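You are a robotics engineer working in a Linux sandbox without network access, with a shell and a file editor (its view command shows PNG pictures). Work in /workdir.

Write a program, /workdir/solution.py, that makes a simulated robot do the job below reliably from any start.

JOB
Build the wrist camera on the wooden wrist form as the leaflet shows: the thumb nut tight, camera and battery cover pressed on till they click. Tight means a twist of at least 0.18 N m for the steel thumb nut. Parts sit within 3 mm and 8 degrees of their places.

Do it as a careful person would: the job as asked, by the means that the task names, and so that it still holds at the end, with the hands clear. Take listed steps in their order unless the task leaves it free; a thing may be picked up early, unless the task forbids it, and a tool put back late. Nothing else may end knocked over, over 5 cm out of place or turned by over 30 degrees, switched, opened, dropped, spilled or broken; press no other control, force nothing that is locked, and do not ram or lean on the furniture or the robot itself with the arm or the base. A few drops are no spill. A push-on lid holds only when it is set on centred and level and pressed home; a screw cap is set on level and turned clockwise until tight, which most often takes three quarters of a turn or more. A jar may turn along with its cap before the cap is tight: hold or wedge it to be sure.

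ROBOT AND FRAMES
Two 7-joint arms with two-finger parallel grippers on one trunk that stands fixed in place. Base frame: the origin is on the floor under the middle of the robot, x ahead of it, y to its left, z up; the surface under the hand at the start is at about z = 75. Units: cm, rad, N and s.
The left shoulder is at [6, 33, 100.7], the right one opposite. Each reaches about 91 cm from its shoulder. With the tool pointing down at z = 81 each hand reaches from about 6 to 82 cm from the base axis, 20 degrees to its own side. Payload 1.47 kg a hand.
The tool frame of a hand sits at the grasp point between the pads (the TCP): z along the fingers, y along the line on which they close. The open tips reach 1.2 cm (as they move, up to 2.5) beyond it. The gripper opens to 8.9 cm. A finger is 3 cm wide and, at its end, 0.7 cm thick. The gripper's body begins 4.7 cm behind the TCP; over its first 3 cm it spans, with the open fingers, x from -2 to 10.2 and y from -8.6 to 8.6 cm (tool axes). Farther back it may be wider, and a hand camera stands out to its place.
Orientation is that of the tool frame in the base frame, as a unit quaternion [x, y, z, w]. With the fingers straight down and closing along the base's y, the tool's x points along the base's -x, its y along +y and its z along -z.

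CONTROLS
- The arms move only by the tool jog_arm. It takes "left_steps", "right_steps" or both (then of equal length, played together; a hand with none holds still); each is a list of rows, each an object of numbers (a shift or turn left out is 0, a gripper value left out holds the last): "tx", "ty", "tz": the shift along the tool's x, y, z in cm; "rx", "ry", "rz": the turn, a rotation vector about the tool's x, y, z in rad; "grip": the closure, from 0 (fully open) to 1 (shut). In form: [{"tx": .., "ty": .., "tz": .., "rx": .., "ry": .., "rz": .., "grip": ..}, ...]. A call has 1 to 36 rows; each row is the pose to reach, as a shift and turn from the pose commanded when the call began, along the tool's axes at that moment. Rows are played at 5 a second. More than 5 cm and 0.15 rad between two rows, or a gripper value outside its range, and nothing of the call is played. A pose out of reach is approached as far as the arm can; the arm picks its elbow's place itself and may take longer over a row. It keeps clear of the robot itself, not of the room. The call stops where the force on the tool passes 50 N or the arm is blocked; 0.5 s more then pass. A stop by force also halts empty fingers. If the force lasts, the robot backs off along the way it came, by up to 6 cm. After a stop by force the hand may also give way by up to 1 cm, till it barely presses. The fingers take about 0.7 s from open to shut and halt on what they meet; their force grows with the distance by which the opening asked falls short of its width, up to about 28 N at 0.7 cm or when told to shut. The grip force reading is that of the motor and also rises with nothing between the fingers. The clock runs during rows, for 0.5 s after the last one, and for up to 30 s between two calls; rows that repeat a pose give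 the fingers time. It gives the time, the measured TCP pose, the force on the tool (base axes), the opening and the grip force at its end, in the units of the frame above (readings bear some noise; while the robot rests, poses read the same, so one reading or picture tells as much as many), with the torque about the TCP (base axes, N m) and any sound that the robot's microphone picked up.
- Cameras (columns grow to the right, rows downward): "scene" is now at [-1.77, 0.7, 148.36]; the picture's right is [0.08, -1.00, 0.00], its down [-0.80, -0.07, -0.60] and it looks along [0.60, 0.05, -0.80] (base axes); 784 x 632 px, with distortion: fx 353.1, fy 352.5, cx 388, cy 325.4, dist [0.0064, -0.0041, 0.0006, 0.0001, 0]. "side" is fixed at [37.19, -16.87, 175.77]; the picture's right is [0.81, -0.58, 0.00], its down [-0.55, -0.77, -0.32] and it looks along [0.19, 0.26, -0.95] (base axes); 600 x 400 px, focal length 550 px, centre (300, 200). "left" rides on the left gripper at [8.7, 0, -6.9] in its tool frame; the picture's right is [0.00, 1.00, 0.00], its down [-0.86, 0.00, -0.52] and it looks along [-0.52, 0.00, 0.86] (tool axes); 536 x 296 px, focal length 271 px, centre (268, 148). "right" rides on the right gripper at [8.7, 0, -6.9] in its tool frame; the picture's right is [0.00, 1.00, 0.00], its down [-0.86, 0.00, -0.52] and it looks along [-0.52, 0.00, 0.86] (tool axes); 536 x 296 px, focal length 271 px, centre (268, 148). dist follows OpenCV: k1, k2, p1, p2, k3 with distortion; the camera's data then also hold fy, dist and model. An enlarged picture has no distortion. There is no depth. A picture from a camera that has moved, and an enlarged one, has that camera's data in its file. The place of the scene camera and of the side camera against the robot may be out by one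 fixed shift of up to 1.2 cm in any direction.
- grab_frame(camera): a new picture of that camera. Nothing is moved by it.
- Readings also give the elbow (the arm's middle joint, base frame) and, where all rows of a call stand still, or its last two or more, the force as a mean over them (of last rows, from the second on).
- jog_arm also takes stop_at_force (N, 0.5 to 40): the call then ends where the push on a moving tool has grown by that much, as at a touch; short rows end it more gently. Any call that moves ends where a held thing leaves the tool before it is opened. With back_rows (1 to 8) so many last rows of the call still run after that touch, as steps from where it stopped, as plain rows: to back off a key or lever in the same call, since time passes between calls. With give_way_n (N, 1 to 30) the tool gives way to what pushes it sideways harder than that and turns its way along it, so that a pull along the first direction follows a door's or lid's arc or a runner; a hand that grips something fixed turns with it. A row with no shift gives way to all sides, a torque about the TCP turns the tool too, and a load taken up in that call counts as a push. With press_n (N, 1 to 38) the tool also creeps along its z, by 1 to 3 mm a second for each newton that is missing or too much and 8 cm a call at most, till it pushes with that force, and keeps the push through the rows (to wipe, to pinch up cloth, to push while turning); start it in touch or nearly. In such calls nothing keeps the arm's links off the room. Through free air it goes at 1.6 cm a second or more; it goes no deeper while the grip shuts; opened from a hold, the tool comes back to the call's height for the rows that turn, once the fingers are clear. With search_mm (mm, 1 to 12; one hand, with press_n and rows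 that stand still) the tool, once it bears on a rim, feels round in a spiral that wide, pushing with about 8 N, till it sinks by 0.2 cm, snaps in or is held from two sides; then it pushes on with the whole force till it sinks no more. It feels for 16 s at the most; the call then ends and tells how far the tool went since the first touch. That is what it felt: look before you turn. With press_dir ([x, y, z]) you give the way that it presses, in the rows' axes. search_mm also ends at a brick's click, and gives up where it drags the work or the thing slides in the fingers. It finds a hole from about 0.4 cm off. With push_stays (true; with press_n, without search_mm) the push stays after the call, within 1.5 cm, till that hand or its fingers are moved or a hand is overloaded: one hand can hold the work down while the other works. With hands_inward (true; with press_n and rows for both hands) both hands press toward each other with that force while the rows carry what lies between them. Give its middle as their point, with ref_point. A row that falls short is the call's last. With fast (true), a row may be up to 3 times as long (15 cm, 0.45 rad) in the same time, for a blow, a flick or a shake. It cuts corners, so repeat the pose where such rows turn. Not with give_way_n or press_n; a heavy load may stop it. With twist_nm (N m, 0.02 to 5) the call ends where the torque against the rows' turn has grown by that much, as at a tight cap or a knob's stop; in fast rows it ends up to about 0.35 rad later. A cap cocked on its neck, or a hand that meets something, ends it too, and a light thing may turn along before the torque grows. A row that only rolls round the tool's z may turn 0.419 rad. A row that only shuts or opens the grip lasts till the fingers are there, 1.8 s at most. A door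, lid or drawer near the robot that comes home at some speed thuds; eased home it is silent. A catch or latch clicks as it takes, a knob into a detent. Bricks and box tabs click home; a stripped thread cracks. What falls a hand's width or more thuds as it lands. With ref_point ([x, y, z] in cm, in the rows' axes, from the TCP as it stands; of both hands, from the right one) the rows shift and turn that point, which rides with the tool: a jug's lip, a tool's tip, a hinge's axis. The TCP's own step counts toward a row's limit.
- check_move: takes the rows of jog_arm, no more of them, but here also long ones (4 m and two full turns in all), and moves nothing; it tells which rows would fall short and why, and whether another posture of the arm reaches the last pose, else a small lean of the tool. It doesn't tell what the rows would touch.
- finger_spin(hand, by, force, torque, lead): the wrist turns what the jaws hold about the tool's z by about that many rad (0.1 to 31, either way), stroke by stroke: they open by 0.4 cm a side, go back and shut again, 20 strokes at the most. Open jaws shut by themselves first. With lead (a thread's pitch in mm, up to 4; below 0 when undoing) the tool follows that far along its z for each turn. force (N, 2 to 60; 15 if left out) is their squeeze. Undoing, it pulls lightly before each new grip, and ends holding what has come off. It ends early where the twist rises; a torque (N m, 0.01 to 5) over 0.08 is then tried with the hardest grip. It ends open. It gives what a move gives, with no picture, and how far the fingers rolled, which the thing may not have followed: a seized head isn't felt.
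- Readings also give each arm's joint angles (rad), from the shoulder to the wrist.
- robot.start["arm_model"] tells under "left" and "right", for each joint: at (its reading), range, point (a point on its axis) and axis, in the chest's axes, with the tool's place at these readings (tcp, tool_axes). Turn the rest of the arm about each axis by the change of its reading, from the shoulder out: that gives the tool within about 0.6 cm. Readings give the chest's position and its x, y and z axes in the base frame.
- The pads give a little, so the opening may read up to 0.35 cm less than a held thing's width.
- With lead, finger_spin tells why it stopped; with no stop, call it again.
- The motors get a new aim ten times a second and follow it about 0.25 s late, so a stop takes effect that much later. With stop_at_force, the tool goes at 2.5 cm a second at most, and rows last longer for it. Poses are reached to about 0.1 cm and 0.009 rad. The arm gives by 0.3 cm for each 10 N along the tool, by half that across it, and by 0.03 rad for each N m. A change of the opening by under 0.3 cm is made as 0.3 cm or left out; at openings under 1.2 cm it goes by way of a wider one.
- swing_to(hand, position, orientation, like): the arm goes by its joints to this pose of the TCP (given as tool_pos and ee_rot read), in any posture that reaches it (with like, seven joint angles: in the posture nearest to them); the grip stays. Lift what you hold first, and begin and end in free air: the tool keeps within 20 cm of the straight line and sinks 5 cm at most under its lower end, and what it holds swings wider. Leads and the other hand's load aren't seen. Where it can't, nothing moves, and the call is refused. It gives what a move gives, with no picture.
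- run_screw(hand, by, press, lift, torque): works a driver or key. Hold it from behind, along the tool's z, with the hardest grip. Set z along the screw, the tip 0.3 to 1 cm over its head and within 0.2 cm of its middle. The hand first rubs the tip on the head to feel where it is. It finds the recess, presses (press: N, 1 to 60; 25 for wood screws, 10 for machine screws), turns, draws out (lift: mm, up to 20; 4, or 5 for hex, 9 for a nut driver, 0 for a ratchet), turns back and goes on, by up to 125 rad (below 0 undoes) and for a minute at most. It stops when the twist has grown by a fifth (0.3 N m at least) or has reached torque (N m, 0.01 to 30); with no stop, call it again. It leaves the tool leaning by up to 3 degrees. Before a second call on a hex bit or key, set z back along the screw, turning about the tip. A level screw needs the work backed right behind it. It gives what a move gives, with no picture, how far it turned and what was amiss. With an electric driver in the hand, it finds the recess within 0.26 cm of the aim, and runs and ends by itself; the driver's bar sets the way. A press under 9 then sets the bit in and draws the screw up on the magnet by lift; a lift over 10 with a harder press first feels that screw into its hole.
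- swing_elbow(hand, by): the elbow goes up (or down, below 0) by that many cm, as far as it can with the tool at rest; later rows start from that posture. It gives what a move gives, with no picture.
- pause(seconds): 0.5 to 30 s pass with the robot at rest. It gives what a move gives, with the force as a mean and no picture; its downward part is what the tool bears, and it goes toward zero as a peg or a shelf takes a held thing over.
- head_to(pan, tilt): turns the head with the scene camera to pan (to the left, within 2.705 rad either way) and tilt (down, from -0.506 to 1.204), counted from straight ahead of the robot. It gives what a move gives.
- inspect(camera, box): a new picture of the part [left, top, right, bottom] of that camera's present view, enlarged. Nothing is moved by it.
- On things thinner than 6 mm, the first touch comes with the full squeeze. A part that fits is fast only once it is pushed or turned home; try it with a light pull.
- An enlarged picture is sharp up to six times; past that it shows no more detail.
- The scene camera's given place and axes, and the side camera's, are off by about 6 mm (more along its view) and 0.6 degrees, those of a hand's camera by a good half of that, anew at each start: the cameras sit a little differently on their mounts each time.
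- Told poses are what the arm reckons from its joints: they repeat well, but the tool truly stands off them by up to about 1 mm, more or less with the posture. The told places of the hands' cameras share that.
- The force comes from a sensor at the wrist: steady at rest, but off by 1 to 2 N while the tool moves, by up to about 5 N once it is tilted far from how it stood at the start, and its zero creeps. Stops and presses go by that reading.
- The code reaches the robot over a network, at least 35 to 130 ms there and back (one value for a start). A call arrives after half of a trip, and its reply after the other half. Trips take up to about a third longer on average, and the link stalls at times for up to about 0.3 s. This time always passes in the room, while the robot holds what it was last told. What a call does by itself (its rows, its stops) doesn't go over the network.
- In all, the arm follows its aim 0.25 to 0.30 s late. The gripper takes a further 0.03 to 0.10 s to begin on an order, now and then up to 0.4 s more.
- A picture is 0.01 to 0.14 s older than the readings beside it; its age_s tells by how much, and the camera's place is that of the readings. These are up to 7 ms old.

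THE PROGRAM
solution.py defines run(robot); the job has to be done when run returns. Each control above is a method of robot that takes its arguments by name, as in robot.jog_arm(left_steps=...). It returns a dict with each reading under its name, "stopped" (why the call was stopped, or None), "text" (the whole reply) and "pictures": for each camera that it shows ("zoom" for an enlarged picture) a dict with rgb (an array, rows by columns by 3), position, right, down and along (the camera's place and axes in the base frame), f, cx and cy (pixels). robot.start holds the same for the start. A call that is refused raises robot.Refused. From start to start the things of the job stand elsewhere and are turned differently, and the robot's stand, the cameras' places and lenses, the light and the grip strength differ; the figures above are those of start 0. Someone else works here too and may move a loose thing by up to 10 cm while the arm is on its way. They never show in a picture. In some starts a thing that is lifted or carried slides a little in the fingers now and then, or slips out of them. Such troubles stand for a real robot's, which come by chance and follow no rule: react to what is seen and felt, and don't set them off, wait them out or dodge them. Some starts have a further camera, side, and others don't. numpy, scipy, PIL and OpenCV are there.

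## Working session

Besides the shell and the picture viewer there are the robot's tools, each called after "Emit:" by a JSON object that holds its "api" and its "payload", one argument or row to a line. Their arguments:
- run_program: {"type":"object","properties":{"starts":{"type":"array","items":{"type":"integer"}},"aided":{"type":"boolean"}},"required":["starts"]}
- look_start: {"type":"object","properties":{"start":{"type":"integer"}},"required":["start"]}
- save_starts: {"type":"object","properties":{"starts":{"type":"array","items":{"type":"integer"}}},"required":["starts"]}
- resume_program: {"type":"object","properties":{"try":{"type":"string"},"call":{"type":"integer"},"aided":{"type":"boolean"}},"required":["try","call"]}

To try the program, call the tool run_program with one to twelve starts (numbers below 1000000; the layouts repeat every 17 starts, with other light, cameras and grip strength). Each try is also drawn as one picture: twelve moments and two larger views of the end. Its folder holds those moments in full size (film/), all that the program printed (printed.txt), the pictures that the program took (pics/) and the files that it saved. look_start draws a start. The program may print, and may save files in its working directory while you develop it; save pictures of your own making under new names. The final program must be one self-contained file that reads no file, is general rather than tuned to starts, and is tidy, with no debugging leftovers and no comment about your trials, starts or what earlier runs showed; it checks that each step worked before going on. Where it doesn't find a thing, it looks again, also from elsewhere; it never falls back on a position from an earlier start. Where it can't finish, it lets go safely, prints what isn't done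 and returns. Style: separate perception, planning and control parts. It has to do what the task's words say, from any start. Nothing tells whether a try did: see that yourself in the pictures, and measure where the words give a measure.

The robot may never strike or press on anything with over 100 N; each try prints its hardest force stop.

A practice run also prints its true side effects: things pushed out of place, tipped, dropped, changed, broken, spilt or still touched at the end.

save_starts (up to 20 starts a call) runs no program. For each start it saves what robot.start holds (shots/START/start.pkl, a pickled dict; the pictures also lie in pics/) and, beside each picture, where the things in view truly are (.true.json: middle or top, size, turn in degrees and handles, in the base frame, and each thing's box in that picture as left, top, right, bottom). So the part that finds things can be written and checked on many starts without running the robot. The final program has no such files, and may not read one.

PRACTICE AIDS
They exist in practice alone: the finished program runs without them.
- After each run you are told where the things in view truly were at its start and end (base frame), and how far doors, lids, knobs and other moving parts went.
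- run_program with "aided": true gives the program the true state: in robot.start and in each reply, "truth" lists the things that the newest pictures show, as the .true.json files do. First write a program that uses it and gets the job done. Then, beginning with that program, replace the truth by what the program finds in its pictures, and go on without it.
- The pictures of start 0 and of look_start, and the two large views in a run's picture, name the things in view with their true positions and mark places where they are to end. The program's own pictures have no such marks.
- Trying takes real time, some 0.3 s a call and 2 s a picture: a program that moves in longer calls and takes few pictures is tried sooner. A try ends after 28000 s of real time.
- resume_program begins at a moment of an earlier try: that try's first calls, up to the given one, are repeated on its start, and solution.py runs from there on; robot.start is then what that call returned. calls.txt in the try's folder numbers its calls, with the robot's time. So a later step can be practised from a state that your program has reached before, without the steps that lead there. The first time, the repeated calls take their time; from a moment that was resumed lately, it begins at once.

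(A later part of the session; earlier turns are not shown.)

```bash
cd /workdir/dev; cat src/30_perception.py
```

```text
# ======================================================================================
# Perception: pictures in, poses out. Nothing here moves the robot.
# ======================================================================================

def told_camera(picture):
    axes = np.c_[picture["right"], picture["down"], picture["along"]]
    return frame(nearest_rotation(axes), picture["position"])


class Camera:
    """What has been learnt about a hand's camera: how it sits on its mount and how it shows the table."""

    def __init__(self):
        self.correction = np.eye(4)
        self.calibrated = False
        self.table_colour = None

    def learn_table(self, view):
        colours = view.colours[:view.height * 3 // 5].reshape(-1, 3)
        self.table_colour = np.median(colours[(colours[:, 1] < -0.12) & (colours[:, 0] < 0.3)], axis=0)


class View:
    """One picture of a hand's camera, with the pose of the tool and the opening of the fingers."""

    def __init__(self, picture, camera, opening):
        self.rgb, self.camera = picture["rgb"], camera
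        self.height, self.width = self.rgb.shape[:2]
        self.focal = picture["f"]
        self.centre = np.array([picture["cx"], picture["cy"]]) - 0.5
        self.told = told_camera(picture)
        self.tool = self.told @ inverse(CAMERA_MOUNT)
        self.blockers = [(fingers_shape(round(opening, 1)), self.tool)]

    @property
    def pose(self):
        return self.told @ self.camera.correction

    def project(self, points):
        local = carry(inverse(self.pose), points)
        return self.centre + self.focal * local[..., :2] / local[..., 2:].clip(1e-3)

    def scale(self, point):
        """Pixels per cm at the point."""
        return self.focal / max(1.0, carry(inverse(self.pose), point)[2])

    def shows(self, points, others=()):
        """Which points are in the picture and not behind the fingers or the other (shape, pose) pairs."""
        pixels = self.project(points)
        shown = ((pixels > 3) & (pixels < (self.width - 4, self.height - 4))).all(1)
        eye = self.pose[:3, 3]
        for group, margin in ((self.blockers, 0.12), (others, -0.02)):
            for shape, pose in group:
                back = inverse(pose)
                local, local_eye = carry(back, points), carry(back, eye)
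                near = np.linalg.norm(np.cross(unit(local_eye - local), shape.middle - local), axis=1) < shape.radius + 0.2
                near &= shown
                shown[near] = ~shape.hides(local[near], local_eye, margin)
        return shown

    @cached_property
    def logs(self):
        """The picture on a log scale, so that dark edges count too: lightly and more strongly smoothed."""
        logs = np.log(self.rgb.astype(np.float32) + 25)
        return [cv2.GaussianBlur(logs, (0, 0), blur) for blur in (0.7, 1.4)]

    @cached_property
    def colours(self):
        red, green, blue = cv2.split(np.log(cv2.GaussianBlur(self.rgb.astype(np.float32), (0, 0), 0.9) + 8))
        return np.dstack([red - green, blue - green, green])

    def tinted(self, tint):
        low, high = np.array([tint.red, tint.blue, tint.light]).T + self.camera.table_colour
        return ((self.colours > low) & (self.colours < high)).all(2)

    @cached_property
    def ridges(self):
        """Thin edges: their strength from 0 to 1 and the direction across them, in eighths of a half turn."""
        across = cv2.Sobel(self.logs[0], cv2.CV_32F, 1, 0) / 8
        down = cv2.Sobel(self.logs[0], cv2.CV_32F, 0, 1) / 8
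        xx, yy, xy = (across * across).sum(2), (down * down).sum(2), (across * down).sum(2)
        angle = 0.5 * np.arctan2(2 * xy, xx - yy)
        power = xx + yy
        columns, rows = np.meshgrid(np.arange(self.width, dtype=np.float32), np.arange(self.height, dtype=np.float32))
        for side in (-1, 1):
            beside = cv2.remap(xx + yy, columns + side * np.cos(angle), rows + side * np.sin(angle), cv2.INTER_LINEAR)
            power = np.where(power >= beside, power, 0)
        return power / (power + 0.06 ** 2), angle * 8 / np.pi

    def edge_maps(self, slack):
        """For each of eight directions, how near a pixel is to an edge that runs that way."""
        strength, direction = self.ridges
        maps = []
        for index in range(8):
            edges = ((strength > 0.4) & (np.abs(wrap(direction - index, 8)) < 0.95)).astype(np.uint8)
            distance = cv2.distanceTransform(1 - edges, cv2.DIST_L2, 3)
            maps.append(np.exp(-0.5 * (distance.clip(0, 10 * slack) / slack) ** 2))
        return np.array(maps)


def visible_edges(view, shape, pose, others=()):
    """The shape's edge points that the view shows: places, pixels, directions in the picture and weights."""
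    points, tangents = carry(pose, shape.points), shape.tangents @ pose[:3, :3].T
    points = points + shape.flanks[:, None] * unit(np.cross(tangents, points - view.pose[:3, 3]))
    shown = view.shows(points, [(shape, pose), *others])
    points, tangents, weights = points[shown], tangents[shown], shape.weights[shown]
    pixels = view.project(points)
    runs = (view.project(points + 0.01 * tangents) - pixels) / 0.01
    lengths = np.linalg.norm(runs, axis=1) / view.scale(carry(pose, shape.middle))
    return points, pixels, unit(runs), weights * lengths.clip(0, 1)


@dataclass
class Matches:
    """Model points, each with the plane through the camera and the picture's edge next to it."""
    points: np.ndarray
    normals: np.ndarray
    misses: np.ndarray
    weights: np.ndarray
    strengths: np.ndarray

    def trust(self, reach):
        return self.weights * self.strengths / (1 + (self.misses / (0.35 * reach)) ** 2) / 0.12 ** 2

    def slopes(self, origin):
        """How the misses change as the points shift and turn about the origin."""
        return np.c_[self.normals, np.cross(self.points - origin, self.normals)]


def match_edges(view, shape, pose, reach, others=()):
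    """Look for the picture's edges within `reach` cm across the shape's edges."""
    points, pixels, along, weights = visible_edges(view, shape, pose, others)
    if not len(points):
        return Matches(points, points, weights, weights, weights)
    across = along[:, ::-1] * (-1, 1)
    scale = view.scale(carry(pose, shape.middle))
    span = max(2.5, reach * scale)
    step = max(0.5, span / 20)
    offsets = np.arange(-int(span / step) - 2, int(span / step) + 3) * step
    spread = np.linspace(-1, 1, 5) * max(1.5, 0.07 * scale)
    grid = (pixels[:, None, None] + offsets[:, None, None] * across[:, None, None]
            + spread[:, None] * along[:, None, None]).astype(np.float32)
    profiles = cv2.remap(view.logs[int(step > 0.9)], grid.reshape(len(points), -1, 2), None, cv2.INTER_LINEAR,
                         borderMode=cv2.BORDER_REPLICATE).reshape(len(points), len(offsets), -1, 3).mean(2)
    slope = np.linalg.norm(profiles[:, 2:] - profiles[:, :-2], axis=2) / (2 * step)
    before, middle, after = slope[:, :-2], slope[:, 1:-1], slope[:, 2:]
    peaks = np.where((middle >= before) & (middle > after), middle, 0)
    strengths = peaks ** 2 / (peaks ** 2 + 0.04 ** 2)
    offsets = offsets[2:-2]
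    column = (strengths * peaks ** 0.25 * np.exp(-2 * (offsets / span) ** 2)).argmax(1)
    best = np.arange(len(points)), column
    curvature = np.minimum(before[best] - 2 * middle[best] + after[best], -1e-9)
    found = offsets[column] + step * np.clip(0.5 * (before[best] - after[best]) / curvature, -0.5, 0.5)
    edge = pixels + found[:, None] * across - view.centre
    normals = unit(np.c_[across, -(across * edge).sum(1) / view.focal]) @ view.pose[:3, :3].T
    misses = ((points - view.pose[:3, 3]) * normals).sum(1)
    return Matches(points, normals, misses, weights, strengths[best])


@dataclass
class Fit:
    """`support` is the share of the shape's visible edges that the pictures bear out; `seen` is their amount."""
    pose: np.ndarray
    support: float
    seen: float


BY_CHANCE = 0.35
CONVINCING = 0.5
FIXED = 1e-5
ON_TABLE = (2.0, 2.0, 0.01, FIXED, FIXED, 1.0)
ROUGHLY_ON_TABLE = (2.0, 2.0, 0.5, 0.01, 0.01, 1.0)
ANYHOW = (0.5, 0.5, 0.5, 0.1, 0.1, 0.2)
NEARLY_AS_IT_LIES = (0.5, 0.5, 0.01, FIXED, FIXED, 0.2)
NEARLY_SO = (0.2, 0.2, 0.02, 0.005, 0.005, 0.05)
FREE = (1.0, 1.0, 1.0, 0.3, 0.3, 0.3)
COARSE_TO_FINE = (0.5, 0.35, 0.25, 0.18, 0.12, 0.1, 0.1)
FINE = (0.2, 0.15, 0.1, 0.1)


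def fit_pose(shape, guess, views, others=(), leeway=ON_TABLE, reaches=COARSE_TO_FINE, axes=np.eye(3)):
    """Move the shape till its edges lie on those of the pictures. `leeway` is how far the guess may be
    off in shifts along and turns about the axes."""
    axes = np.kron(np.eye(2), axes)
    pose, moved, prior = guess, np.zeros(6), axes @ np.diag(np.array(leeway) ** -2.0) @ axes.T
    for reach in reaches:
        origin = carry(pose, shape.middle)
        normal, pull = prior.copy(), prior @ moved
        for view in views:
            matches = match_edges(view, shape, pose, reach, others)
            slopes = matches.slopes(origin)
            weighted = slopes.T * matches.trust(reach)
            normal += weighted @ slopes
            pull += weighted @ matches.misses
        step = -np.linalg.solve(normal, pull)
        moved += step
        pose = shift(*step[:3]) @ turned_about(pose, origin, step[3:])
    return Fit(pose, *edge_support(shape, pose, views, others))


def fit_assembly(poses, views, others):
    """Refit the form and the parts on it: first as one piece, then each part in its own level plane."""
    whole, back = Shape(), inverse(poses[FORM])
    for thing, pose in poses.items():
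        whole.include(thing.shape, back @ pose)
    fit = fit_pose(whole.finish(), poses[FORM], views, others, (0.2, 0.2, 0.08, FIXED, FIXED, 0.01), (0.3, *FINE))
    poses = {thing: fit.pose @ back @ pose for thing, pose in poses.items()}
    fits = {FORM: fit}
    for part in list(poses)[1:]:
        around = [(thing.shape, pose) for thing, pose in poses.items() if thing is not part]
        fits[part] = fit_pose(part.shape, poses[part], views, [*around, *others],
                              (0.05, 0.05, FIXED, FIXED, FIXED, 0.02), FINE)
    return fits


def fit_held(shape, guess, view):
    """The pose of a thing between the pads. It may have slid down since the guess. One picture hardly tells a
    slide across from that, so such a slide or a turn is believed only where it fits much better."""
    closing, middle = view.tool[:3, 1], carry(guess, shape.middle)
    axes = nearest_rotation(np.c_[np.cross(closing, -UP), closing, -UP])

    def best(starts, leeway_across):
        poses = [shift(*axes @ (across, 0, down)) @ turned_about(guess, middle, closing * turn)
                 for across, down, turn in starts]
        leeway = (leeway_across, 0.03, 0.3, 0.005, 0.005, 0.02)
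        fits = [fit_pose(shape, pose, [view], (), leeway, (0.3, 0.2, 0.12, 0.1), axes) for pose in poses]
        return max(fits, key=lambda fit: fit.support)

    sunk = best([(0, down, 0) for down in (0, 0.3, 0.6, 0.9, -0.3)], 0.003)
    if sunk.support > 0.75:
        return sunk
    askew = best(product((0, -0.4, 0.4), (0, 0.35, 0.7), (0, -0.08, 0.08, -0.2, 0.2)), 0.3)
    return askew if askew.support > sunk.support + 0.2 else sunk


def edge_support(shape, pose, views, others, tolerance=0.05):
    borne = seen = 0.0
    for view in views:
        slack = max(tolerance, 0.6 / view.scale(pose[:3, 3]))
        matches = match_edges(view, shape, pose, 2 * slack, others)
        borne += np.sum(matches.weights * matches.strengths * np.exp(-0.5 * (matches.misses / slack) ** 2))
        seen += matches.weights.sum()
    return borne / max(seen, 1e-6), seen / shape.weights.sum()


def slid_scores(shape, poses, shifts, view, others, slack):
    """For each pose, how much of the shape's edges lies near those of the view after each of the shifts,
    and how much of them shows."""
    centre = carry(poses[0], shape.middle)
    slides = np.round(view.project(centre + shifts) - view.project(centre)).astype(int)
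    border = np.abs(slides).max()
    maps = view.edge_maps(max(1.2, slack * view.scale(centre)))
    maps = np.pad(maps, ((0, 0), (border, border), (border, border)), constant_values=BY_CHANCE)
    slides = slides @ (1, maps.shape[2])
    scores, amounts = [], []
    for pose in poses:
        _, pixels, along, weights = visible_edges(view, shape, pose, others)
        direction = np.round(np.arctan2(along[:, 0], -along[:, 1]) * 8 / np.pi).astype(int) % 8
        columns, rows = np.round(pixels).astype(int).T + border
        scores.append(maps.take(np.ravel_multi_index((direction, rows, columns), maps.shape) + slides[:, None]) @ weights)
        amounts.append(weights.sum())
    return np.array(scores), np.array(amounts)[:, None]


def sweep(thing, view, place, radius, others=(), keep=3):
    """The best few upright poses that put the thing's spot within the radius of the place."""
    step = max(0.25, radius / 7)
    steps = np.arange(-radius, radius + 0.01, step)
    shifts = lattice(steps, steps, [0])
    count = max(1, int(thing.period * min(thing.shape.radius, 6.0) / 0.55))
    poses = [upright(*place[:2], TABLE, yaw) @ shift(-thing.spot[0], -thing.spot[1])
             for yaw in np.arange(count) * thing.period / count]
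    scores, amounts = slid_scores(thing.shape, poses, shifts, view, others, 0.8 * step)
    chosen = []
    for index in np.argsort(-(scores / np.maximum(amounts, 1)).max(1)):
        distinct = all(abs(wrap(heading(poses[index]) - heading(other), thing.period)) > 0.4 for other in chosen)
        if len(chosen) < keep and distinct and amounts[index] > 0.12 * thing.shape.weights.sum():
            chosen.append(shift(*shifts[scores[index].argmax()]) @ poses[index])
    return chosen


def silhouette(view, shape, pose):
    mask = np.zeros((view.height, view.width), np.uint8)
    for solid in shape.solids:
        pixels = view.project(carry(pose, solid)).clip(-5000, 5000)
        cv2.fillConvexPoly(mask, cv2.convexHull(np.round(pixels * 8).astype(np.int32)), 1, shift=3)
    return mask


def colour_support(thing, pose, view):
    """How well the thing's outline is filled with its tint and surrounded by something else."""
    mask = silhouette(view, thing.shape, pose)
    free = np.all([silhouette(view, *blocker) == 0 for blocker in view.blockers], axis=0)
    distance = cv2.distanceTransform(1 - mask, cv2.DIST_L2, 3) / view.scale(pose[:3, 3])
    tinted = view.tinted(thing.tint)
    inside, outside = tinted[(mask > 0) & free], tinted[(distance > 0.3) & (distance < 0.9) & free]
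    return inside.sum() / max(1, len(inside)) - outside.sum() / max(1, len(outside))


def recognise(thing, place, view, radius, others=()):
    """The best upright fit of the thing near the place, after how convincing it is from 0 to 1.
    Until its camera is calibrated, a view may show the table nearer or farther than it is."""
    depths, leeway = ((0,), ON_TABLE) if view.camera.calibrated else ((0, -0.8, 0.8, -1.6, 1.6), ROUGHLY_ON_TABLE)
    rated = [(0.0, None)]
    for guess, depth in product(sweep(thing, view, place, radius, others), depths):
        guess = shift(*depth * unit(guess[:3, 3] - view.pose[:3, 3])) @ guess
        fit = fit_pose(thing.shape, guess, [view], others, leeway, (0.6, 0.4, 0.25, 0.15, 0.1))
        colour = colour_support(thing, fit.pose, view)
        rated.append((fit.support * np.clip(colour / 0.5, 0, 1) * min(1.0, fit.seen / 0.3), fit.pose))
    return max(rated, key=lambda entry: entry[0])


MOUNT_LEEWAY = np.array([0.5, 0.5, 0.7, 0.008, 0.008, 0.008])


def reconcile(thing, pose, views):
    """The correction of the camera's seat that makes its views agree on a thing on the table, and that thing's pose."""
    sightings = [(view, *recognise(thing, carry(pose, thing.spot[:3]), view, 2.5)) for view in views]
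    sightings = [(view.told, carry(inverse(view.pose) @ seen, thing.shape.corners[::4])) for view, rating, seen in sightings
                 if rating > CONVINCING and abs(wrap(heading(seen) - heading(pose))) < 0.3]

    def misses(values):
        corners = carry(upright(*values[6:8], TABLE, values[8]), thing.shape.corners[::4])
        gaps = [carry(told @ twist(values[:6]), seen) - corners for told, seen in sightings]
        return np.r_[np.ravel(gaps), 0.3 * values[:6] / MOUNT_LEEWAY]

    values = least_squares(misses, np.r_[np.zeros(6), pose[:2, 3], heading(pose)], loss="soft_l1", f_scale=0.2).x
    return twist(values[:6]), upright(*values[6:8], TABLE, values[8])


def calibrate(camera, thing, pose, views):
    """Find the camera's true seat on its mount together with the pose of a thing seen from all sides."""
    camera.correction, pose = reconcile(thing, pose, views)
    prior = np.diag(np.r_[2.0, 2.0, 0.1, 1e-4, 1e-4, 1.0, MOUNT_LEEWAY] ** -2.0)
    moved = np.r_[np.zeros(6), untwist(camera.correction)]
    for reach in (0.4, 0.3, 0.2, 0.15, 0.12, 0.12, 0.12):
        origin = pose[:3, 3]
        normal, pull = prior.copy(), prior @ moved
        for view in views:
            matches = match_edges(view, thing.shape, pose, reach)
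            of_camera = -matches.slopes(view.pose[:3, 3]) @ np.kron(np.eye(2), view.pose[:3, :3])
            slopes = np.c_[matches.slopes(origin), of_camera]
            weighted = slopes.T * matches.trust(reach)
            normal += weighted @ slopes
            pull += weighted @ matches.misses
        step = -np.linalg.solve(normal, pull)
        moved += step
        pose = shift(*step[:3]) @ turned_about(pose, origin, step[3:6])
        camera.correction = camera.correction @ twist(step[6:])
    return Fit(pose, *edge_support(thing.shape, pose, views, ()))


def mark_evidence(part, pose, views, others):
    """Above 0 where the views show the part's marks, below 0 where they show plain faces instead."""
    evidence = 0.0
    for view, mark in product(views, part.marks):
        facing = unit(carry(inverse(pose), view.pose[:3, 3]) - mark.points.mean(0)) @ mark.normal
        points = carry(pose, mark.points)
        columns, rows = view.project(points[view.shows(points, others)]).round().astype(int).T
        if facing > 0.05 and len(rows) > 0.6 * len(points):
            dark, bright = np.percentile(view.colours[rows, columns, 2], (25, 95))
            evidence += facing * min(bright - dark - mark.contrast, mark.contrast)
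    return evidence


def right_way_round(part, pose, views, others, twins):
    """The pose, or the twin that the part's marks speak for, and whether they settle it.
    Where they do not, the one that is most nearly upright."""
    poses = [pose, *(pose @ twin for twin in twins)]
    evidence = np.array([mark_evidence(part, pose, views, others) for pose in poses])
    likely = [pose for pose, value in zip(poses, evidence) if value > evidence.max() - 0.03]
    return min(likely, key=lambda pose: round(tilt(pose), 2)), len(likely) == 1


def all_turns(part, spacing=np.pi / 6):
    """Turns of the part about its middle that cover every way in which it may have fallen."""
    for polar in np.arange(0, np.pi + 0.01, spacing):
        count = max(1, round(part.period * np.sin(polar) / spacing))
        for azimuth, yaw in product(np.arange(count) * part.period / count, yaws_for(part)):
            yield upright(0, 0, 0, yaw) @ leaning(polar) @ upright(0, 0, 0, azimuth) @ shift(*-part.shape.middle)


def yaws_for(part):
    return np.arange(0, FULL_TURN, 0.75 / min(part.shape.radius, 4.0))


def pin_down(part, place, views, others):
    """The best fit of the part near the place, however it may lie, on the table or on other things."""
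    shape, reach = part.shape, 0.4 * part.shape.radius + 1.0
    steps = np.linspace(-reach, reach, 11)

    def merit(fit):
        points = carry(fit.pose, shape.sparse.points)
        gap = min([points[:, 2].min() - TABLE] + [other.gap(carry(inverse(pose), points)).min() for other, pose in others])
        return (fit.support - BY_CHANCE) * fit.seen / (1 + (max(0.0, abs(gap) - 0.2) / 0.3) ** 2)

    def refined(poses, leeway, reaches):
        return sorted((fit_pose(shape, pose, views, others, leeway, reaches) for pose in poses), key=merit, reverse=True)

    def searched(poses, shifts, keep, leeway):
        swept = [slid_scores(shape.sparse, poses, shifts, view, others, 0.15 * reach) for view in views]
        scores = sum(score - BY_CHANCE * amount for score, amount in swept)
        best = [shift(*shifts[scores[index].argmax()]) @ poses[index] for index in np.argsort(-scores.max(1))[:keep]]
        return refined(best, leeway, (0.7, 0.5, 0.35, 0.25, 0.15, 0.1))

    def jolted(fit):
        jolts = np.r_[np.zeros((1, 6)), np.eye(6), -np.eye(6)] * (0.3, 0.3, 0.3, 0.15, 0.15, 0.15)
        poses = [shift(*jolt[:3]) @ turned_about(fit.pose, carry(fit.pose, shape.middle), jolt[3:]) for jolt in jolts]
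        return refined(poses, FREE, (0.35, 0.25, 0.18, 0.12, 0.1))[0]

    resting = [part.grounded(upright(0, 0, 0, yaw) @ turned_down(lie.down), place)
               for lie, yaw in product(part.lies, yaws_for(part))]
    level = searched(resting, lattice(steps, steps, [0]), 16, ON_TABLE)[0]
    askew = searched([shift(*place) @ turn for turn in all_turns(part)], lattice(steps, steps, steps), 24, FREE)
    askew = jolted(max(map(jolted, [level, *askew[:2]]), key=merit))
    best = askew if merit(askew) > 1.2 * max(0.0, merit(level)) else level
    return replace(best, pose=part.settled(right_way_round(part, best.pose, views, others, part.twins)[0]))


def stray_places(part, views, known, table):
    """Places where the views agree on something of the part's tint and size that the known things
    do not explain, the likeliest first."""
    points = np.r_[lattice(np.arange(14, 100), np.arange(-50, 50), [TABLE + 1.0, TABLE + 2.0]),
                   carry(known[FORM], lattice(np.arange(-9, 10), np.arange(-14, 9), np.arange(3, 14)))]
    gaps = np.min([thing.shape.gap(carry(inverse(pose), points)) for thing, pose in known.items()], axis=0)
    possible = (gaps > 0.4) & ((gaps < 3) | (points[:, 2] < TABLE + 2.5)) & (table.leaflet_gap(points) > -1)
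    points, was_free = points[possible], ((gaps < 3) | ~table.cluttered(points))[possible]
    votes, voters = np.zeros((2, len(points)))
    for view in views:
        telling = np.ones((view.height, view.width), np.uint8)
        for thing, pose in sorted(known.items(), key=lambda entry: entry[1][2, 3]):
            telling[silhouette(view, thing.shape, pose) > 0] = thing.tint.red != part.tint.red
        telling = cv2.erode(telling * (1 - silhouette(view, *view.blockers[0])), np.ones((5, 5), np.uint8))
        sums = cv2.integral(np.dstack([telling, telling * view.tinted(part.tint)]))
        shown = view.shows(points, [(thing.shape, pose) for thing, pose in known.items()])
        say, inner = shares_round(view, sums, points[shown], 0.8 * part.spot[3])
        votes[shown] += say * (inner - shares_round(view, sums, points[shown], part.shape.radius + 1.5)[1])
        voters[shown] += say
    scores = votes / (voters + 0.7) * np.where(was_free, 1.0, 0.75)
    while scores.max() > 0.22:
        place = points[scores.argmax()]
        scores[np.linalg.norm(points - place, axis=1) < part.shape.radius + 1.0] = 0
        yield place


def shares_round(view, sums, points, radius):
    """From the running sums of a mask and of a part of it: the mask's share of the square round each point,
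    and the part's share of that."""
    half = radius * view.focal / carry(inverse(view.pose), points)[:, 2:]
    (left, top), (right, bottom) = (np.round(view.project(points) + side * half).astype(int)
                                    .clip(0, (view.width, view.height)).T for side in (-1, 1))
    whole, part = (sums[bottom, right] - sums[top, right] - sums[bottom, left] + sums[top, left]).T
    return whole / (2 * half[:, 0]) ** 2, part / np.maximum(whole, 1)


class TableMap:
    """Wide views laid out on the table as seen from above: where it is bare and where leaflets stand."""
    CELL = 0.4
    XS, YS = np.arange(20, 100, CELL), np.arange(-50, 50, CELL)
    CELLS = np.stack(np.meshgrid(XS, YS, indexing="ij"), -1)

    def __init__(self):
        self.bare = np.zeros(self.CELLS.shape[:2], np.float32)
        self.paper = np.zeros_like(self.bare)
        self.clutter = self.bare == 0
        self.leaflet_feet = np.full(len(self.YS), 1e3)

    def laid_out(self, view, tint, height):
        """For each cell at this height, whether the view shows it, and whether in the tint."""
        pixels = view.project(np.insert(self.CELLS, 2, TABLE + height, axis=2)).astype(np.float32)
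        clear = 1 - cv2.dilate(silhouette(view, *view.blockers[0]), np.ones((21, 21), np.uint8))
        layers = np.dstack([clear, clear * view.tinted(tint)])
        return cv2.split(cv2.remap(layers, pixels, None, cv2.INTER_NEAREST).astype(np.float32))

    def disc(self, radius):
        size = 2 * int(radius / self.CELL) + 1
        return cv2.getStructuringElement(cv2.MORPH_ELLIPSE, (size, size))

    def add(self, view):
        self.bare = np.maximum(self.bare, self.laid_out(view, WOOD, 0)[1])
        self.note_clutter()
        self.paper = np.maximum(self.paper, self.laid_out(view, PAPER, 0)[1])
        paper = cv2.morphologyEx(self.paper * (1 - self.bare), cv2.MORPH_CLOSE, self.disc(0.8))
        paper = cv2.morphologyEx(paper, cv2.MORPH_OPEN, np.ones((3, int(9 / self.CELL)), np.uint8))
        paper[self.XS < 65] = 0
        feet = np.where(paper.any(0), self.XS[paper.argmax(0)], 1e3).astype(np.float32)[None]
        feet = cv2.morphologyEx(feet, cv2.MORPH_OPEN, np.ones((1, int(14 / self.CELL)), np.uint8))
        self.leaflet_feet = cv2.erode(feet, np.ones((1, int(4 / self.CELL)), np.uint8))[0] - 1.0

    def leaflet_gap(self, points):
        """How far the points are in front of the leaflets, which lean back."""
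        columns = np.searchsorted(self.YS, points[:, 1]).clip(0, len(self.YS) - 1)
        return self.leaflet_feet[columns] + 0.4 * (points[:, 2] - TABLE) - points[:, 0]

    def within(self, place, radius):
        return np.hypot(self.XS[:, None] - place[0], self.YS - place[1]) < radius

    def is_bare(self, place, radius):
        return self.bare[self.within(place, radius)].mean() > 0.97

    def mark(self, place, radius, bare):
        self.bare[self.within(place, radius)] = bare
        self.note_clutter()

    def note_clutter(self):
        self.clutter = cv2.dilate(cv2.morphologyEx(1 - self.bare, cv2.MORPH_OPEN, self.disc(0.8)), self.disc(0.8)) > 0

    def cluttered(self, points):
        """Which points are low above cells that are not known to be bare."""
        rows, columns = (np.searchsorted(cells, values).clip(0, len(cells) - 1)
                         for cells, values in zip((self.XS, self.YS), points.T))
        return self.clutter[rows, columns] & (points[:, 2] < TABLE + 5.0)

    def candidates(self, view, things):
        """Places where the view shows a patch of a thing's tint and size, each with the things it may be."""
        places = []
        for thing in things:
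            height, radius = thing.spot[2:]
            inner, outer = self.disc(radius).astype(np.float32), self.disc(radius * 1.5 + 2).astype(np.float32)
            shown, tinted = self.laid_out(view, thing.tint, height)
            tinted[self.XS[:, None] > self.leaflet_feet + 1.0 + height] = 0
            score = cv2.filter2D(tinted, -1, inner / inner.sum()) - 0.7 * cv2.filter2D(tinted, -1, outer / outer.sum())
            score[cv2.filter2D(shown, -1, inner / inner.sum()) < 0.8] = 0
            for _ in range(12):
                if score.max() < 0.3:
                    break
                place = peak = self.CELLS[np.unravel_index(score.argmax(), score.shape)]
                for _ in range(4):
                    place = self.CELLS[(tinted > 0) & self.within(place, 1.7 * radius)].mean(0)
                score[self.within(peak, radius + 1.5) | self.within(place, 1.7 * radius + 1.5)] = 0
                group = next((group for group in places if np.linalg.norm(group[0][1] - place) < 2.5), None)
                if group is None:
                    places.append(group := [])
                group.append((thing, place))
        return places


def assign(sightings, least):
    """From (rating, thing, pose) sightings the best pose of each thing, no two in one place."""
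    found, places = {}, []
    for rating, thing, pose in sorted(sightings, key=lambda entry: -entry[0]):
        if rating > least and thing not in found:
            place = carry(pose, thing.shape.middle)
            if all(np.linalg.norm((place - other)[:2]) > 3 for other in places):
                found[thing] = pose
                places.append(place)
    return found
```

```bash
cd /workdir/dev; cat src/10_geometry.py; cat src/20_models.py
```

```text
"""Build the wrist camera on the wooden wrist form.

Parts of this file: geometry, shapes of the things, perception, planning, control, the job.
Lengths are in cm and angles in rad; a pose is a 4x4 matrix in the base frame unless named otherwise.
"""
from dataclasses import dataclass, replace
from functools import cached_property, lru_cache
from itertools import islice, product, takewhile

import cv2
import numpy as np
from scipy.optimize import least_squares
from scipy.spatial import ConvexHull
from scipy.spatial.transform import Rotation

# ======================================================================================
# Geometry
# ======================================================================================

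TABLE = 75.0
HANDS = ("left", "right")
UP = np.array([0.0, 0.0, 1.0])


def frame(rotation=None, position=(0, 0, 0)):
    pose = np.eye(4)
    if rotation is not None:
        pose[:3, :3] = rotation
    pose[:3, 3] = position
    return pose


def shift(x=0.0, y=0.0, z=0.0):
    return frame(None, (x, y, z))


def twist(vector):
    """The pose with this shift and rotation vector."""
    return frame(Rotation.from_rotvec(vector[3:]).as_matrix(), vector[:3])


def untwist(pose):
    return np.r_[pose[:3, 3], Rotation.from_matrix(pose[:3, :3]).as_rotvec()]


def upright(x, y, z, yaw):
    return twist([x, y, z, 0, 0, yaw])


def downward(x, y, z, yaw):
    """A tool pose with the fingers straight down; at yaw 0 its camera looks away from the robot."""
    return upright(x, y, z, yaw) @ frame(np.diag([-1.0, 1.0, -1.0]))


def leaning(angle):
    """A tool's turn about the line on which it closes; above 0 its camera goes up."""
    return twist([0, 0, 0, 0, angle, 0])


def inverse(pose):
    return frame(pose[:3, :3].T, -pose[:3, :3].T @ pose[:3, 3])


def carry(pose, points):
    return np.asarray(points, float) @ pose[:3, :3].T + pose[:3, 3]


def turned_about(pose, point, rotation_vector):
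    """The pose, turned about an axis of the base frame through the point."""
    return shift(*point) @ twist(np.r_[0, 0, 0, rotation_vector]) @ shift(*-np.asarray(point)) @ pose


def turned_down(direction):
    """The least turn that brings a direction straight down."""
    axis = np.cross(direction, -UP)
    axis = unit(axis) if np.linalg.norm(axis) > 1e-6 else np.array([0.0, 1.0, 0.0])
    return twist(np.r_[0, 0, 0, axis * np.arccos(np.clip(-unit(np.array(direction, float))[2], -1, 1))])


def lattice(*ranges):
    return np.stack(np.meshgrid(*ranges, indexing="ij"), -1).reshape(-1, len(ranges))


def way_out(tool):
    """The direction between the pads that is most nearly straight up."""
    return unit(UP - tool[2, 1] * tool[:3, 1])


def heading(pose):
    return np.arctan2(pose[1, 0], pose[0, 0])


def tool_heading(pose):
    return np.arctan2(-pose[0, 1], pose[1, 1])


def tilt(pose):
    return np.arccos(np.clip(pose[2, 2], -1, 1))


def apart(pose, other):
    """The distance and the angle between two poses."""
    return np.linalg.norm(untwist(inverse(pose) @ other).reshape(2, 3), axis=1)


def wrap(angle, period=2 * np.pi):
    return (angle + period / 2) % period - period / 2


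def unit(vectors):
    return vectors / np.maximum(np.linalg.norm(vectors, axis=-1, keepdims=True), 1e-12)


def nearest_rotation(matrix):
    u, _, vt = np.linalg.svd(matrix)
    return u @ vt


# ======================================================================================
# Shapes of the things. Each has its origin under its middle (the bracket: under its middle
# hole; the form: under the middle of the wrist), with z up.
# ======================================================================================

def circle(centre, radius, count, axis=2):
    angles = np.arange(count) * 2 * np.pi / count
    points = np.insert(radius * np.c_[np.cos(angles), np.sin(angles)], axis, 0.0, axis=1)
    return points + centre


class Shape:
    """Convex solids, which hide things and get in the way, and the edges that show in a picture."""

    def __init__(self):
        self.solids = []
        self.lines = []

    def solid(self, corners):
        self.solids.append(np.array(corners, float))

    def block(self, xs, ys, zs):
        self.solid(list(product(xs, ys, zs)))

    def line(self, start, end, weight=1.0, radius=0.0):
        """An edge; with a radius, one flank of a round rod along this line."""
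        self.lines.append(np.r_[start, end, radius, weight])

    def path(self, points, weight=1.0):
        for start, end in zip(points, points[1:]):
            self.line(start, end, weight)

    def loop(self, points, weight=1.0):
        self.path([*points, points[0]], weight)

    def rectangle(self, xs, ys, z, weight=1.0):
        self.loop([(xs[i], ys[j], z) for i, j in ((0, 0), (1, 0), (1, 1), (0, 1))], weight)

    def box_edges(self, xs, ys, zs, weight=1.0):
        self.rectangle(xs, ys, zs[1], weight)
        self.rectangle(xs, ys, zs[0], weight / 2)
        for x, y in product(xs, ys):
            self.line((x, y, zs[0]), (x, y, zs[1]), weight)

    def box(self, xs, ys, zs, weight=1.0):
        self.block(xs, ys, zs)
        self.box_edges(xs, ys, zs, weight)

    def ring(self, centre, radius, count=16, axis=2, weight=1.0):
        self.loop(circle(centre, radius / np.cos(np.pi / count), count, axis), weight)

    def rod(self, start, end, radius, axis=2, weight=1.0):
        self.solid(np.r_[circle(start, radius * 0.97, 12, axis), circle(end, radius * 0.97, 12, axis)])
        self.line(start, end, weight, radius)
        self.line(start, end, weight, -radius)

    def finish(self, spacing=0.2):
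        """Spread sample points along the edges and find the faces of the solids."""
        self.faces = [np.unique(ConvexHull(s).equations.round(6), axis=0) for s in self.solids]
        self.corners = np.concatenate(self.solids)
        low, high = self.corners.min(0), self.corners.max(0)
        self.middle, self.size = (low + high) / 2, high - low
        self.radius = np.linalg.norm(self.corners - self.middle, axis=1).max()
        lines = np.array(self.lines).reshape(-1, 8)
        runs = lines[:, 3:6] - lines[:, :3]
        counts = np.maximum(1, np.round(np.linalg.norm(runs, axis=1) / spacing)).astype(int)
        which = np.repeat(np.arange(len(lines)), counts)
        along = np.concatenate([np.zeros(0)] + [(np.arange(n) + 0.5) / n for n in counts])
        self.points = lines[which, :3] + runs[which] * along[:, None]
        self.tangents = unit(runs[which])
        self.flanks, self.weights = lines[which, 6], lines[which, 7]
        return self

    @cached_property
    def sparse(self):
        """The same shape with fewer sample points."""
        shape = Shape()
        shape.include(self, np.eye(4))
        return shape.finish(0.6)

    def include(self, other, pose):
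        self.solids += [carry(pose, solid) for solid in other.solids]
        self.lines += [np.r_[carry(pose, line[:3]), carry(pose, line[3:6]), line[6:]] for line in other.lines]

    def gap(self, points):
        """How far each point is outside the shape (a lower bound; below 0 inside)."""
        return np.min([(points @ f[:, :3].T + f[:, 3]).max(1) for f in self.faces], axis=0)

    def hides(self, points, eye, margin=-0.02):
        """Which points the shape, grown by the margin, hides from the eye."""
        hidden = np.zeros(len(points), bool)
        for faces in self.faces:
            height = points @ faces[:, :3].T + faces[:, 3] - margin
            rate = (eye - points) @ faces[:, :3].T
            crossing = -height / np.where(np.abs(rate) < 1e-9, 1e-9, rate)
            enter = np.where(rate < -1e-9, crossing, 0).max(1).clip(0)
            leave = np.where(rate < -1e-9, 1, crossing).min(1).clip(None, 1)
            hidden |= enter < leave
        return hidden


def both(half):
    return -half, half


def form_shape():
    shape = Shape()
    shape.box(both(6.0), (-11.0, 5.0), (0, 0.97))
    for x, y in product(both(5.0), (-10.0, 4.0)):
        shape.ring((x, y, 1.12), 0.34, 12, weight=2.0)
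    shape.box(both(2.79), (-8.58, -5.83), (0.97, 6.07))
    wrist = [(-2.58, 0.97), (-2.58, 4.1), (-1.42, 5.48), (1.42, 5.48), (2.58, 4.1), (2.58, 0.97)]
    shape.solid([(x, y, z) for x in both(5.5) for y, z in wrist])
    for x in both(5.5):
        shape.path([(x, y, z) for y, z in wrist[1:5]])
    for y, z in wrist[1:5]:
        shape.line((-5.5, y, z), (5.5, y, z), 0.5)
    rib = [(-2.88, 0.97), (-2.88, 4.2), (-1.55, 5.78), (1.55, 5.78), (2.88, 4.2), (2.88, 0.97)]
    for side in (-1, 1):
        shape.solid([(side * x, y, z) for x in (2.35, 2.86) for y, z in rib])
        for x in (2.35, 2.86):
            shape.path([(side * x, y, z) for y, z in rib[1:5]], 0.5)
    return shape.finish(0.3)


def cuff_shape():
    shape = Shape()
    ends = both(2.19)
    shape.block(both(1.89), ends, (3.45, 3.9))
    shape.rectangle(both(1.89), ends, 3.9)
    for side in (-1, 1):
        shape.block((side * 2.66, side * 3.0), ends, (0, 2.06))
        slope = ((3.0, 2.06), (1.85, 3.55), (1.5, 3.4), (2.66, 1.95))
        shape.solid([(side * x, y, z) for y in ends for x, z in slope])
        shape.line((side * 3.0, ends[0], 2.06), (side * 3.0, ends[1], 2.06))
        for x in (2.66, 3.0):
            shape.line((side * x, ends[0], 0), (side * x, ends[1], 0), 0.5)
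        for y in ends:
            shape.path([(side * 3.0, y, 0), (side * 3.0, y, 2.06), (side * 1.88, y, 3.55)])
            shape.path([(side * x, y, z) for x, z in ((2.66, 0), (2.66, 1.95), (1.5, 3.4), (0, 3.4))], 0.3)
        shape.rod((0, side * 1.4, 3.9), (0, side * 1.4, 5.0), 0.2)
    shape.rod((0, 0, 3.9), (0, 0, 8.7), 0.285)
    shape.ring((0, 0, 8.8), 0.23, 8)
    return shape.finish()


def holes(shape, z):
    shape.ring((0, 0, z), 0.37, weight=1.5)
    for y in both(1.4):
        shape.ring((0, y, z), 0.277, 12, weight=1.5)


def bracket_shape():
    shape = Shape()
    tip, near, far, tongue, half, floor, top, wall = -2.0, 4.85, 9.54, 2.1, 3.84, 0.5, 1.7, 0.2
    notch = near + 1.15, far - 1.15
    shape.block((tip, near), both(tongue), (0, floor))
    shape.block((near, far), both(half), (0, floor))
    shape.block((near, near + wall), both(half), (0, top))
    shape.block((far - wall, far), both(half), (0, top))
    shape.block((near, far), (half - wall, half), (0, top))
    shape.block((near, notch[0]), (-half, wall - half), (0, top))
    shape.block((notch[1], far), (-half, wall - half), (0, top))
    outline = [(near, -tongue), (tip, -tongue), (tip, tongue), (near, tongue),
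               (near, half), (far, half), (far, -half), (near, -half)]
    shape.path([(x, y, floor) for x, y in outline[:4]])
    shape.loop([(x, y, 0) for x, y in outline], 0.5)
    holes(shape, floor)
    holes(shape, 0)
    for inset, z, weight in ((0, top, 1.0), (wall, top, 0.7), (wall, floor, 0.5)):
        x0, x1, y = near + inset, far - inset, half - inset
        shape.path([(notch[0], -y, z), (x0, -y, z), (x0, y, z), (x1, y, z), (x1, -y, z), (notch[1], -y, z)], weight)
    for x, y in product((near, far), both(half)):
        shape.line((x, y, 0), (x, y, top))
    for x in notch:
        shape.path([(x, -half, floor), (x, -half, top), (x, wall - half, top), (x, wall - half, floor)])
    shape.line((notch[0], -half, floor), (notch[1], -half, floor))
    return shape.finish()


def upright_square(half, low, high):
    return (-half, low), (half, low), (half, high), (-half, high)


def marker_shape():
    shape = Shape()
    shape.box(both(2.2), both(2.2), (0, 3.2))
    holes(shape, 3.2)
    holes(shape, 0)
    tag = upright_square(1.167, 0.433, 2.767)
    for side in both(2.205):
        shape.loop([(side, u, z) for u, z in tag])
        shape.loop([(u, side, z) for u, z in tag])
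    return shape.finish()


def nut_shape():
    shape = Shape()
    shape.solid(np.r_[circle((0, 0, 0.5), 1.27, 16), circle((0, 0, 0.64), 1.38, 16),
                      circle((0, 0, 1.36), 1.38, 16), circle((0, 0, 1.5), 1.27, 16)])
    shape.solid(np.r_[circle((0, 0, 0), 0.98, 16), circle((0, 0, 0.5), 0.98, 16)])
    for z in (0, 1.5):
        shape.ring((0, 0, z), 0.33, 16, weight=2.0)
    shape.ring((0, 0, 1.5), 1.293, 40)
    shape.ring((0, 0, 0.5), 1.293, 40)
    shape.ring((0, 0, 0), 1.0, 32)
    return shape.finish()


def body_shape():
    shape = Shape()
    xs, ys, well_x, well_y, rim_x, rim_y = both(2.0), both(3.49), 1.44, 2.24, 1.65, 2.45
    shape.block(xs, ys, (0, 1.6))
    shape.box_edges(xs, ys, (0, 3.2))
    for side in (-1, 1):
        shape.block((side * well_x, side * 2.0), ys, (0, 3.2))
        shape.block(xs, (side * well_y, side * 3.49), (0, 3.2))
        shape.block((side * well_x, side * rim_x), both(rim_y), (0, 3.5))
        shape.block(both(rim_x), (side * well_y, side * rim_y), (0, 3.5))
        shape.loop([(side * 2.005, y, z) for y, z in upright_square(0.852, 1.2, 2.81)])
        shape.rectangle((side * 0.285, side * 0.715), both(0.315), 1.62)
    shape.rectangle(both(well_x), both(well_y), 3.5)
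    shape.rectangle(both(rim_x), both(rim_y), 3.5, 0.5)
    shape.rod((0, -3.49, 1.5), (0, -4.16, 1.5), 0.95, axis=1)
    shape.ring((0, -4.16, 1.5), 0.95, 20, axis=1)
    return shape.finish()


def battery_shape():
    shape = Shape()
    shape.box(both(1.3), both(2.1), (0, 2.7))
    return shape.finish()


def cover_shape():
    shape = Shape()
    xs, ys = both(1.99), both(2.79)
    shape.block(xs, ys, (1.25, 1.56))
    shape.box_edges(xs, ys, (0, 1.56))
    for side in (-1, 1):
        shape.block((side * 1.7, side * 1.99), ys, (0, 1.25))
        shape.block(xs, (side * 2.5, side * 2.79), (0, 1.25))
    shape.box_edges(both(1.7), both(2.5), (0, 1.25), 0.7)
    for half in (1.497, 1.169):
        shape.rectangle(both(half), both(half), 1.61, 1.5)
    return shape.finish()


OPENING = 8.88
PAD_HALF_WIDTH = 1.5
CAMERA_MOUNT = frame(nearest_rotation(np.array([[0, -0.8551, -0.5184], [1, 0, 0], [0, -0.5184, 0.8551]])),
                     (8.65, 0, -6.87))


def tip_depth(opening):
    """How far the finger tips reach beyond the TCP; they swing on parallel links."""
    return np.sqrt(5.5 ** 2 - (opening / 2 - 0.9) ** 2) - 2.98


def finger_solids(opening):
    tip, inner, solids = tip_depth(opening), opening / 2, []
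    pad = [(inner, tip), (inner + 0.72, tip), (inner + 1.3, tip - 1.2), (inner + 1.3, tip - 4.2), (inner, tip - 4.2)]
    elbow = min(inner + 5.0, 8.7), -3.3 - 0.36 * opening
    knuckle = [(inner, tip - 4.2), (inner + 1.3, tip - 3.8), (inner + 2.2, tip - 4.4), elbow, (elbow[0], -9), (0, -9)]
    for side, outline in product((-1, 1), (pad, knuckle)):
        solids.append([(x, side * y, z) for x in both(PAD_HALF_WIDTH) for y, z in outline])
    return solids


@lru_cache(maxsize=None)
def fingers_shape(opening):
    shape = Shape()
    for corners in finger_solids(opening):
        shape.solid(corners)
    return shape.finish()


@lru_cache(maxsize=None)
def hand_points(opening):
    """Points all over the gripper, its camera and the wrist, in the tool frame."""
    points = []
    for corners in np.array(finger_solids(opening)[0::2]), np.array(finger_solids(opening)[1::2]):
        for outline in corners[:, :corners.shape[1] // 2]:
            edge = np.concatenate([np.linspace(a, b, 5) for a, b in zip(outline, outline[1:])])
            points += [edge + (x, 0, 0) for x in np.linspace(0, 2 * PAD_HALF_WIDTH, 6)]
    slabs = ((both(2.1), both(5.4), -4.7), (both(4.0), both(5.6), -7.7), ((4, 10.3), both(1.8), -5.8),
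             ((4, 10.3), both(1.8), -9.0), (both(5.0), both(6.0), -14.0))
    for xs, ys, z in slabs:
        points.append(list(product(np.linspace(*xs, 8), np.linspace(*ys, 13), [z])))
    points += [circle((0, 0, z), radius, 16) for z, radius in ((-11, 5.0), (-17, 5.0), (-20, 6.0), (-23, 6.5), (-27, 7.0))]
    return np.concatenate(points)


@dataclass(frozen=True)
class Grip:
    """Where the pads take a part: a point between them, how far the tips go beyond it, the width held,
    the room left on each side on the way in, and the directions along which the fingers may close."""
    point: tuple
    depth: float
    width: float
    room: float
    axes: tuple
    for_fitting: bool = True

    @property
    def opening(self):
        return min(OPENING, self.width + 2 * self.room)


@dataclass(frozen=True)
class Lie:
    """A way to rest on the table: the direction that points down, how many quarter turns that is from upright,
    and from what angle the part falls into it by itself (None where it stands too shakily to be put so)."""
    down: tuple
    turns: int
    falls: float = None


@dataclass(frozen=True, eq=False)
class Mark:
    """Points of a face that bears something bright, the face's normal, and a contrast that a plain face lacks."""
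    points: np.ndarray
    normal: tuple
    contrast: float


@dataclass(frozen=True)
class Tint:
    """A colour against that of the table, as ranges of log(red/green), log(blue/green) and log(green)."""
    red: tuple
    blue: tuple
    light: tuple


@dataclass(frozen=True, eq=False)
class Thing:
    """`period` is the turn after which it looks the same; `spot` is a level patch of it (x, y, z, radius)
    that shows its tint. A part's `seat` is its pose on its `base`, `entry` how far above the seat it first meets
    what it goes onto, and `rest` how far above the seat it stays until it is screwed or pressed home.
    Its `twins` are poses, in its own frame, that have the same edges and differ in their `marks` at most."""
    name: str
    shape: Shape
    period: float
    tint: Tint
    spot: tuple
    grips: tuple = ()
    lies: tuple = ()
    base: "Thing" = None
    seat: np.ndarray = None
    entry: float = 0.0
    rest: float = 0.0
    twins: tuple = ()
    marks: tuple = ()

    def like(self, pose, model):
        """Of the poses in which it looks as in this one, the one turned most nearly like the model."""
        turn = heading(inverse(pose) @ model)
        return pose @ upright(0, 0, 0, turn - wrap(turn, self.period) if self.period else turn)

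    def bottom(self, pose):
        return carry(pose, self.shape.corners)[:, 2].min()

    def grounded(self, pose, place):
        """The pose, shifted so that the middle is over the place and the lowest point on the table."""
        return shift(*place[:2] - carry(pose, self.shape.middle)[:2], TABLE - self.bottom(pose)) @ pose

    def lie_in(self, pose):
        """The way in which it rests on the table in this pose, or None."""
        lie = max(self.lies, key=lambda lie: -pose[2, :3] @ lie.down)
        return lie if -pose[2, :3] @ lie.down > np.cos(0.07) and abs(self.bottom(pose) - TABLE) < 0.5 else None

    def stands(self, pose):
        return self.lie_in(pose) is self.lies[0]

    def settled(self, pose):
        """The pose, set exactly onto the table if it rests there. A round thing's y is laid level first."""
        if not self.period and abs(pose[2, 2]) < 0.99:
            pose = pose @ upright(0, 0, 0, np.arctan2(pose[2, 1], pose[2, 0]))
        lie = self.lie_in(pose)
        return self.grounded(turned_down(pose[:3, :3] @ lie.down) @ pose, carry(pose, self.shape.middle)) if lie else pose


def greyish(darkest, lightest):
    return Tint((-0.26, -0.03), (0.19, 0.55), (darkest, lightest))


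WOOD = Tint((-0.07, 0.09), (-0.16, 0.17), (-1.0, 0.7))
PAPER = greyish(-0.35, 1.0)
FULL_TURN = 2 * np.pi
ANY_WAY = np.arange(12) * FULL_TURN / 12
ALONG_X, ALONG_Y, ALONG_Z = (tuple(tuple(side * axis) for side in (1, -1)) for axis in np.eye(3))
ALL_ROUND = tuple((np.cos(angle), np.sin(angle), 0.0) for angle in ANY_WAY)


def lies(directions, turns, falls=None):
    return tuple(Lie(direction, turns, falls) for direction in directions)


def turns_about(point, axis, angles):
    return tuple(turned_about(np.eye(4), point, np.multiply(axis, angle)) for angle in angles)


UPRIGHT, UPSIDE_DOWN = [(0, 0, -1)], [(0, 0, 1)]
LENS = Mark(lattice(np.linspace(-1.7, 1.7, 25), [-3.49], np.linspace(0.4, 2.9, 19)), (0, -1, 0), 0.58)
MAKER_NAME = tuple(Mark(lattice([side * 1.3], np.r_[-1.5:-1.0:8j, 1.0:1.5:8j], np.linspace(1.6, 2.1, 8)), (side, 0, 0), 0.25)
                   for side in (-1, 1))

FORM = Thing("wrist form", form_shape(), FULL_TURN, Tint((0.1, 0.45), (-0.35, 0.25), (-2.2, 0.2)), (0, -3, 2.5, 5.5))
CUFF = Thing("wrist cuff", cuff_shape(), np.pi, greyish(-1.3, 0.45), (0, 0, 3.5, 2.0),
             (Grip((0, 0, 6.5), 1.15, 0.57, 1.3, ALL_ROUND), Grip((0, 0, 1.2), 0.6, 6.0, 0.8, ALONG_X, False),
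              Grip((0, 0, 3.65), 0.8, 4.38, 0.8, ALONG_Y, False)),
             lies(UPRIGHT, 0, 0.35) + lies(ALONG_Y, 1, 0.2) + lies([(x, 0, 0.378) for x in both(0.926)], 1, 0.2),
             FORM, upright(0, 0, 2.17, np.pi / 2), 3.6)
BRACKET = Thing("camera bracket", bracket_shape(), FULL_TURN, Tint((0.33, 0.9), (-0.7, 0.1), (-1.6, 0.4)),
                (4.9, 0, 0.6, 3.2),
                (Grip((7.195, 0, 1.2), 0.55, 4.69, 0.6, ALONG_X), Grip((7.195, 3.74, 1.2), 0.55, 0.2, 0.8, ALONG_Y, False),
                 Grip((7.195, 0, 0.5), 0.6, 7.68, 0.6, ALONG_Y, False), Grip((3.3, 0, 0.25), 0.6, 4.2, 0.7, ALONG_Y, False),
                 Grip((-0.8, 0, 0.25), 0.6, 0.5, 0.8, ALONG_Z, False)),
                lies(UPRIGHT, 0, 0.5) + lies(ALONG_X[:1], 1, 0.02) + lies(ALONG_Y, 1) + lies(UPSIDE_DOWN, 2, 0.3),
                CUFF, upright(0, 0, 4.0, np.pi), 4.8)
MARKER = Thing("marker block", marker_shape(), np.pi, greyish(-0.6, 1.0), (0, 0, 3.2, 2.0),
               (Grip((0, 0, 1.6), 0.4, 4.4, 0.6, ALONG_X + ALONG_Y), Grip((0, 0, 1.6), 0.4, 3.2, 0.6, ALONG_Z, False)),
               lies(UPRIGHT, 0, 0.35) + lies(ALONG_X + ALONG_Y, 1, 0.2),
               CUFF, shift(z=4.5), 4.3, twins=turns_about((0, 0, 1.6), (0, 1, 0), [np.pi]))
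NUT = Thing("thumb nut", nut_shape(), 0.0, greyish(-1.0, 1.0), (0, 0, 1.5, 1.1),
            (Grip((0, 0, 1.0), 0.7, 2.76, 0.6, ALL_ROUND),),
            lies(UPRIGHT, 0, 0.6) + lies(ALL_ROUND, 1, 0.28) + lies(UPSIDE_DOWN, 2, 0.6),
            CUFF, shift(z=7.7), 1.1, 0.62)
BODY = Thing("camera body", body_shape(), FULL_TURN, greyish(-3.0, -0.35), (0, 0, 2.5, 2.0),
             (Grip((0, 0, 2.2), 0.6, 4.0, 0.6, ALONG_X), Grip((0, -0.335, 1.5), 0.7, 7.65, 0.6, ALONG_Y, False),
              Grip((0, 0, 1.75), 0.6, 3.5, 0.6, ALONG_Z, False)),
             lies(UPRIGHT, 0, 0.35) + lies(ALONG_X + ALONG_Y[:1], 1, 0.2) + lies(ALONG_Y[1:], 1) + lies(UPSIDE_DOWN, 2, 0.3),
             BRACKET, shift(7.195, 0, 0.5), 1.2, 0.12, turns_about((0, 0, 0), UP, [np.pi]), (LENS,))
BATTERY = Thing("battery", battery_shape(), np.pi, Tint((-1.2, -0.3), (0.5, 1.3), (-1.6, 0.5)), (0, 0, 2.4, 1.2),
                (Grip((0, 0, 2.3), 0.3, 2.6, 0.6, ALONG_X), Grip((0, 0, 2.3), 0.3, 4.2, 0.6, ALONG_Y),
                 Grip((0, 0, 1.35), 0.6, 2.6, 0.6, ALONG_X, False), Grip((0, 0, 1.35), 0.6, 4.2, 0.6, ALONG_Y, False),
                 Grip((0, 0, 1.35), 0.6, 2.7, 0.6, ALONG_Z, False)),
                lies(UPRIGHT, 0, 0.3) + lies(ALONG_X + ALONG_Y, 1, 0.28) + lies(UPSIDE_DOWN, 2, 0.3),
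                BODY, shift(z=1.6), 1.9, 0.0, turns_about((0, 0, 1.35), (0, 1, 0), ANY_WAY[3::3]), MAKER_NAME)
COVER = Thing("battery cover", cover_shape(), np.pi, greyish(-3.0, 1.0), (0, 0, 1.5, 2.0),
              (Grip((0, 0, 0.9), 0.5, 4.0, 0.6, ALONG_X), Grip((0, 0, 0.9), 0.5, 5.6, 0.6, ALONG_Y)),
              lies(UPRIGHT, 0, 0.55) + lies(ALONG_X + ALONG_Y, 1, 0.1) + lies(UPSIDE_DOWN, 2, 0.5),
              BODY, shift(z=3.2), 1.1, 0.2)
PARTS = (CUFF, BRACKET, MARKER, NUT, BODY, BATTERY, COVER)
THREAD_LEAD = 0.1 / FULL_TURN
```

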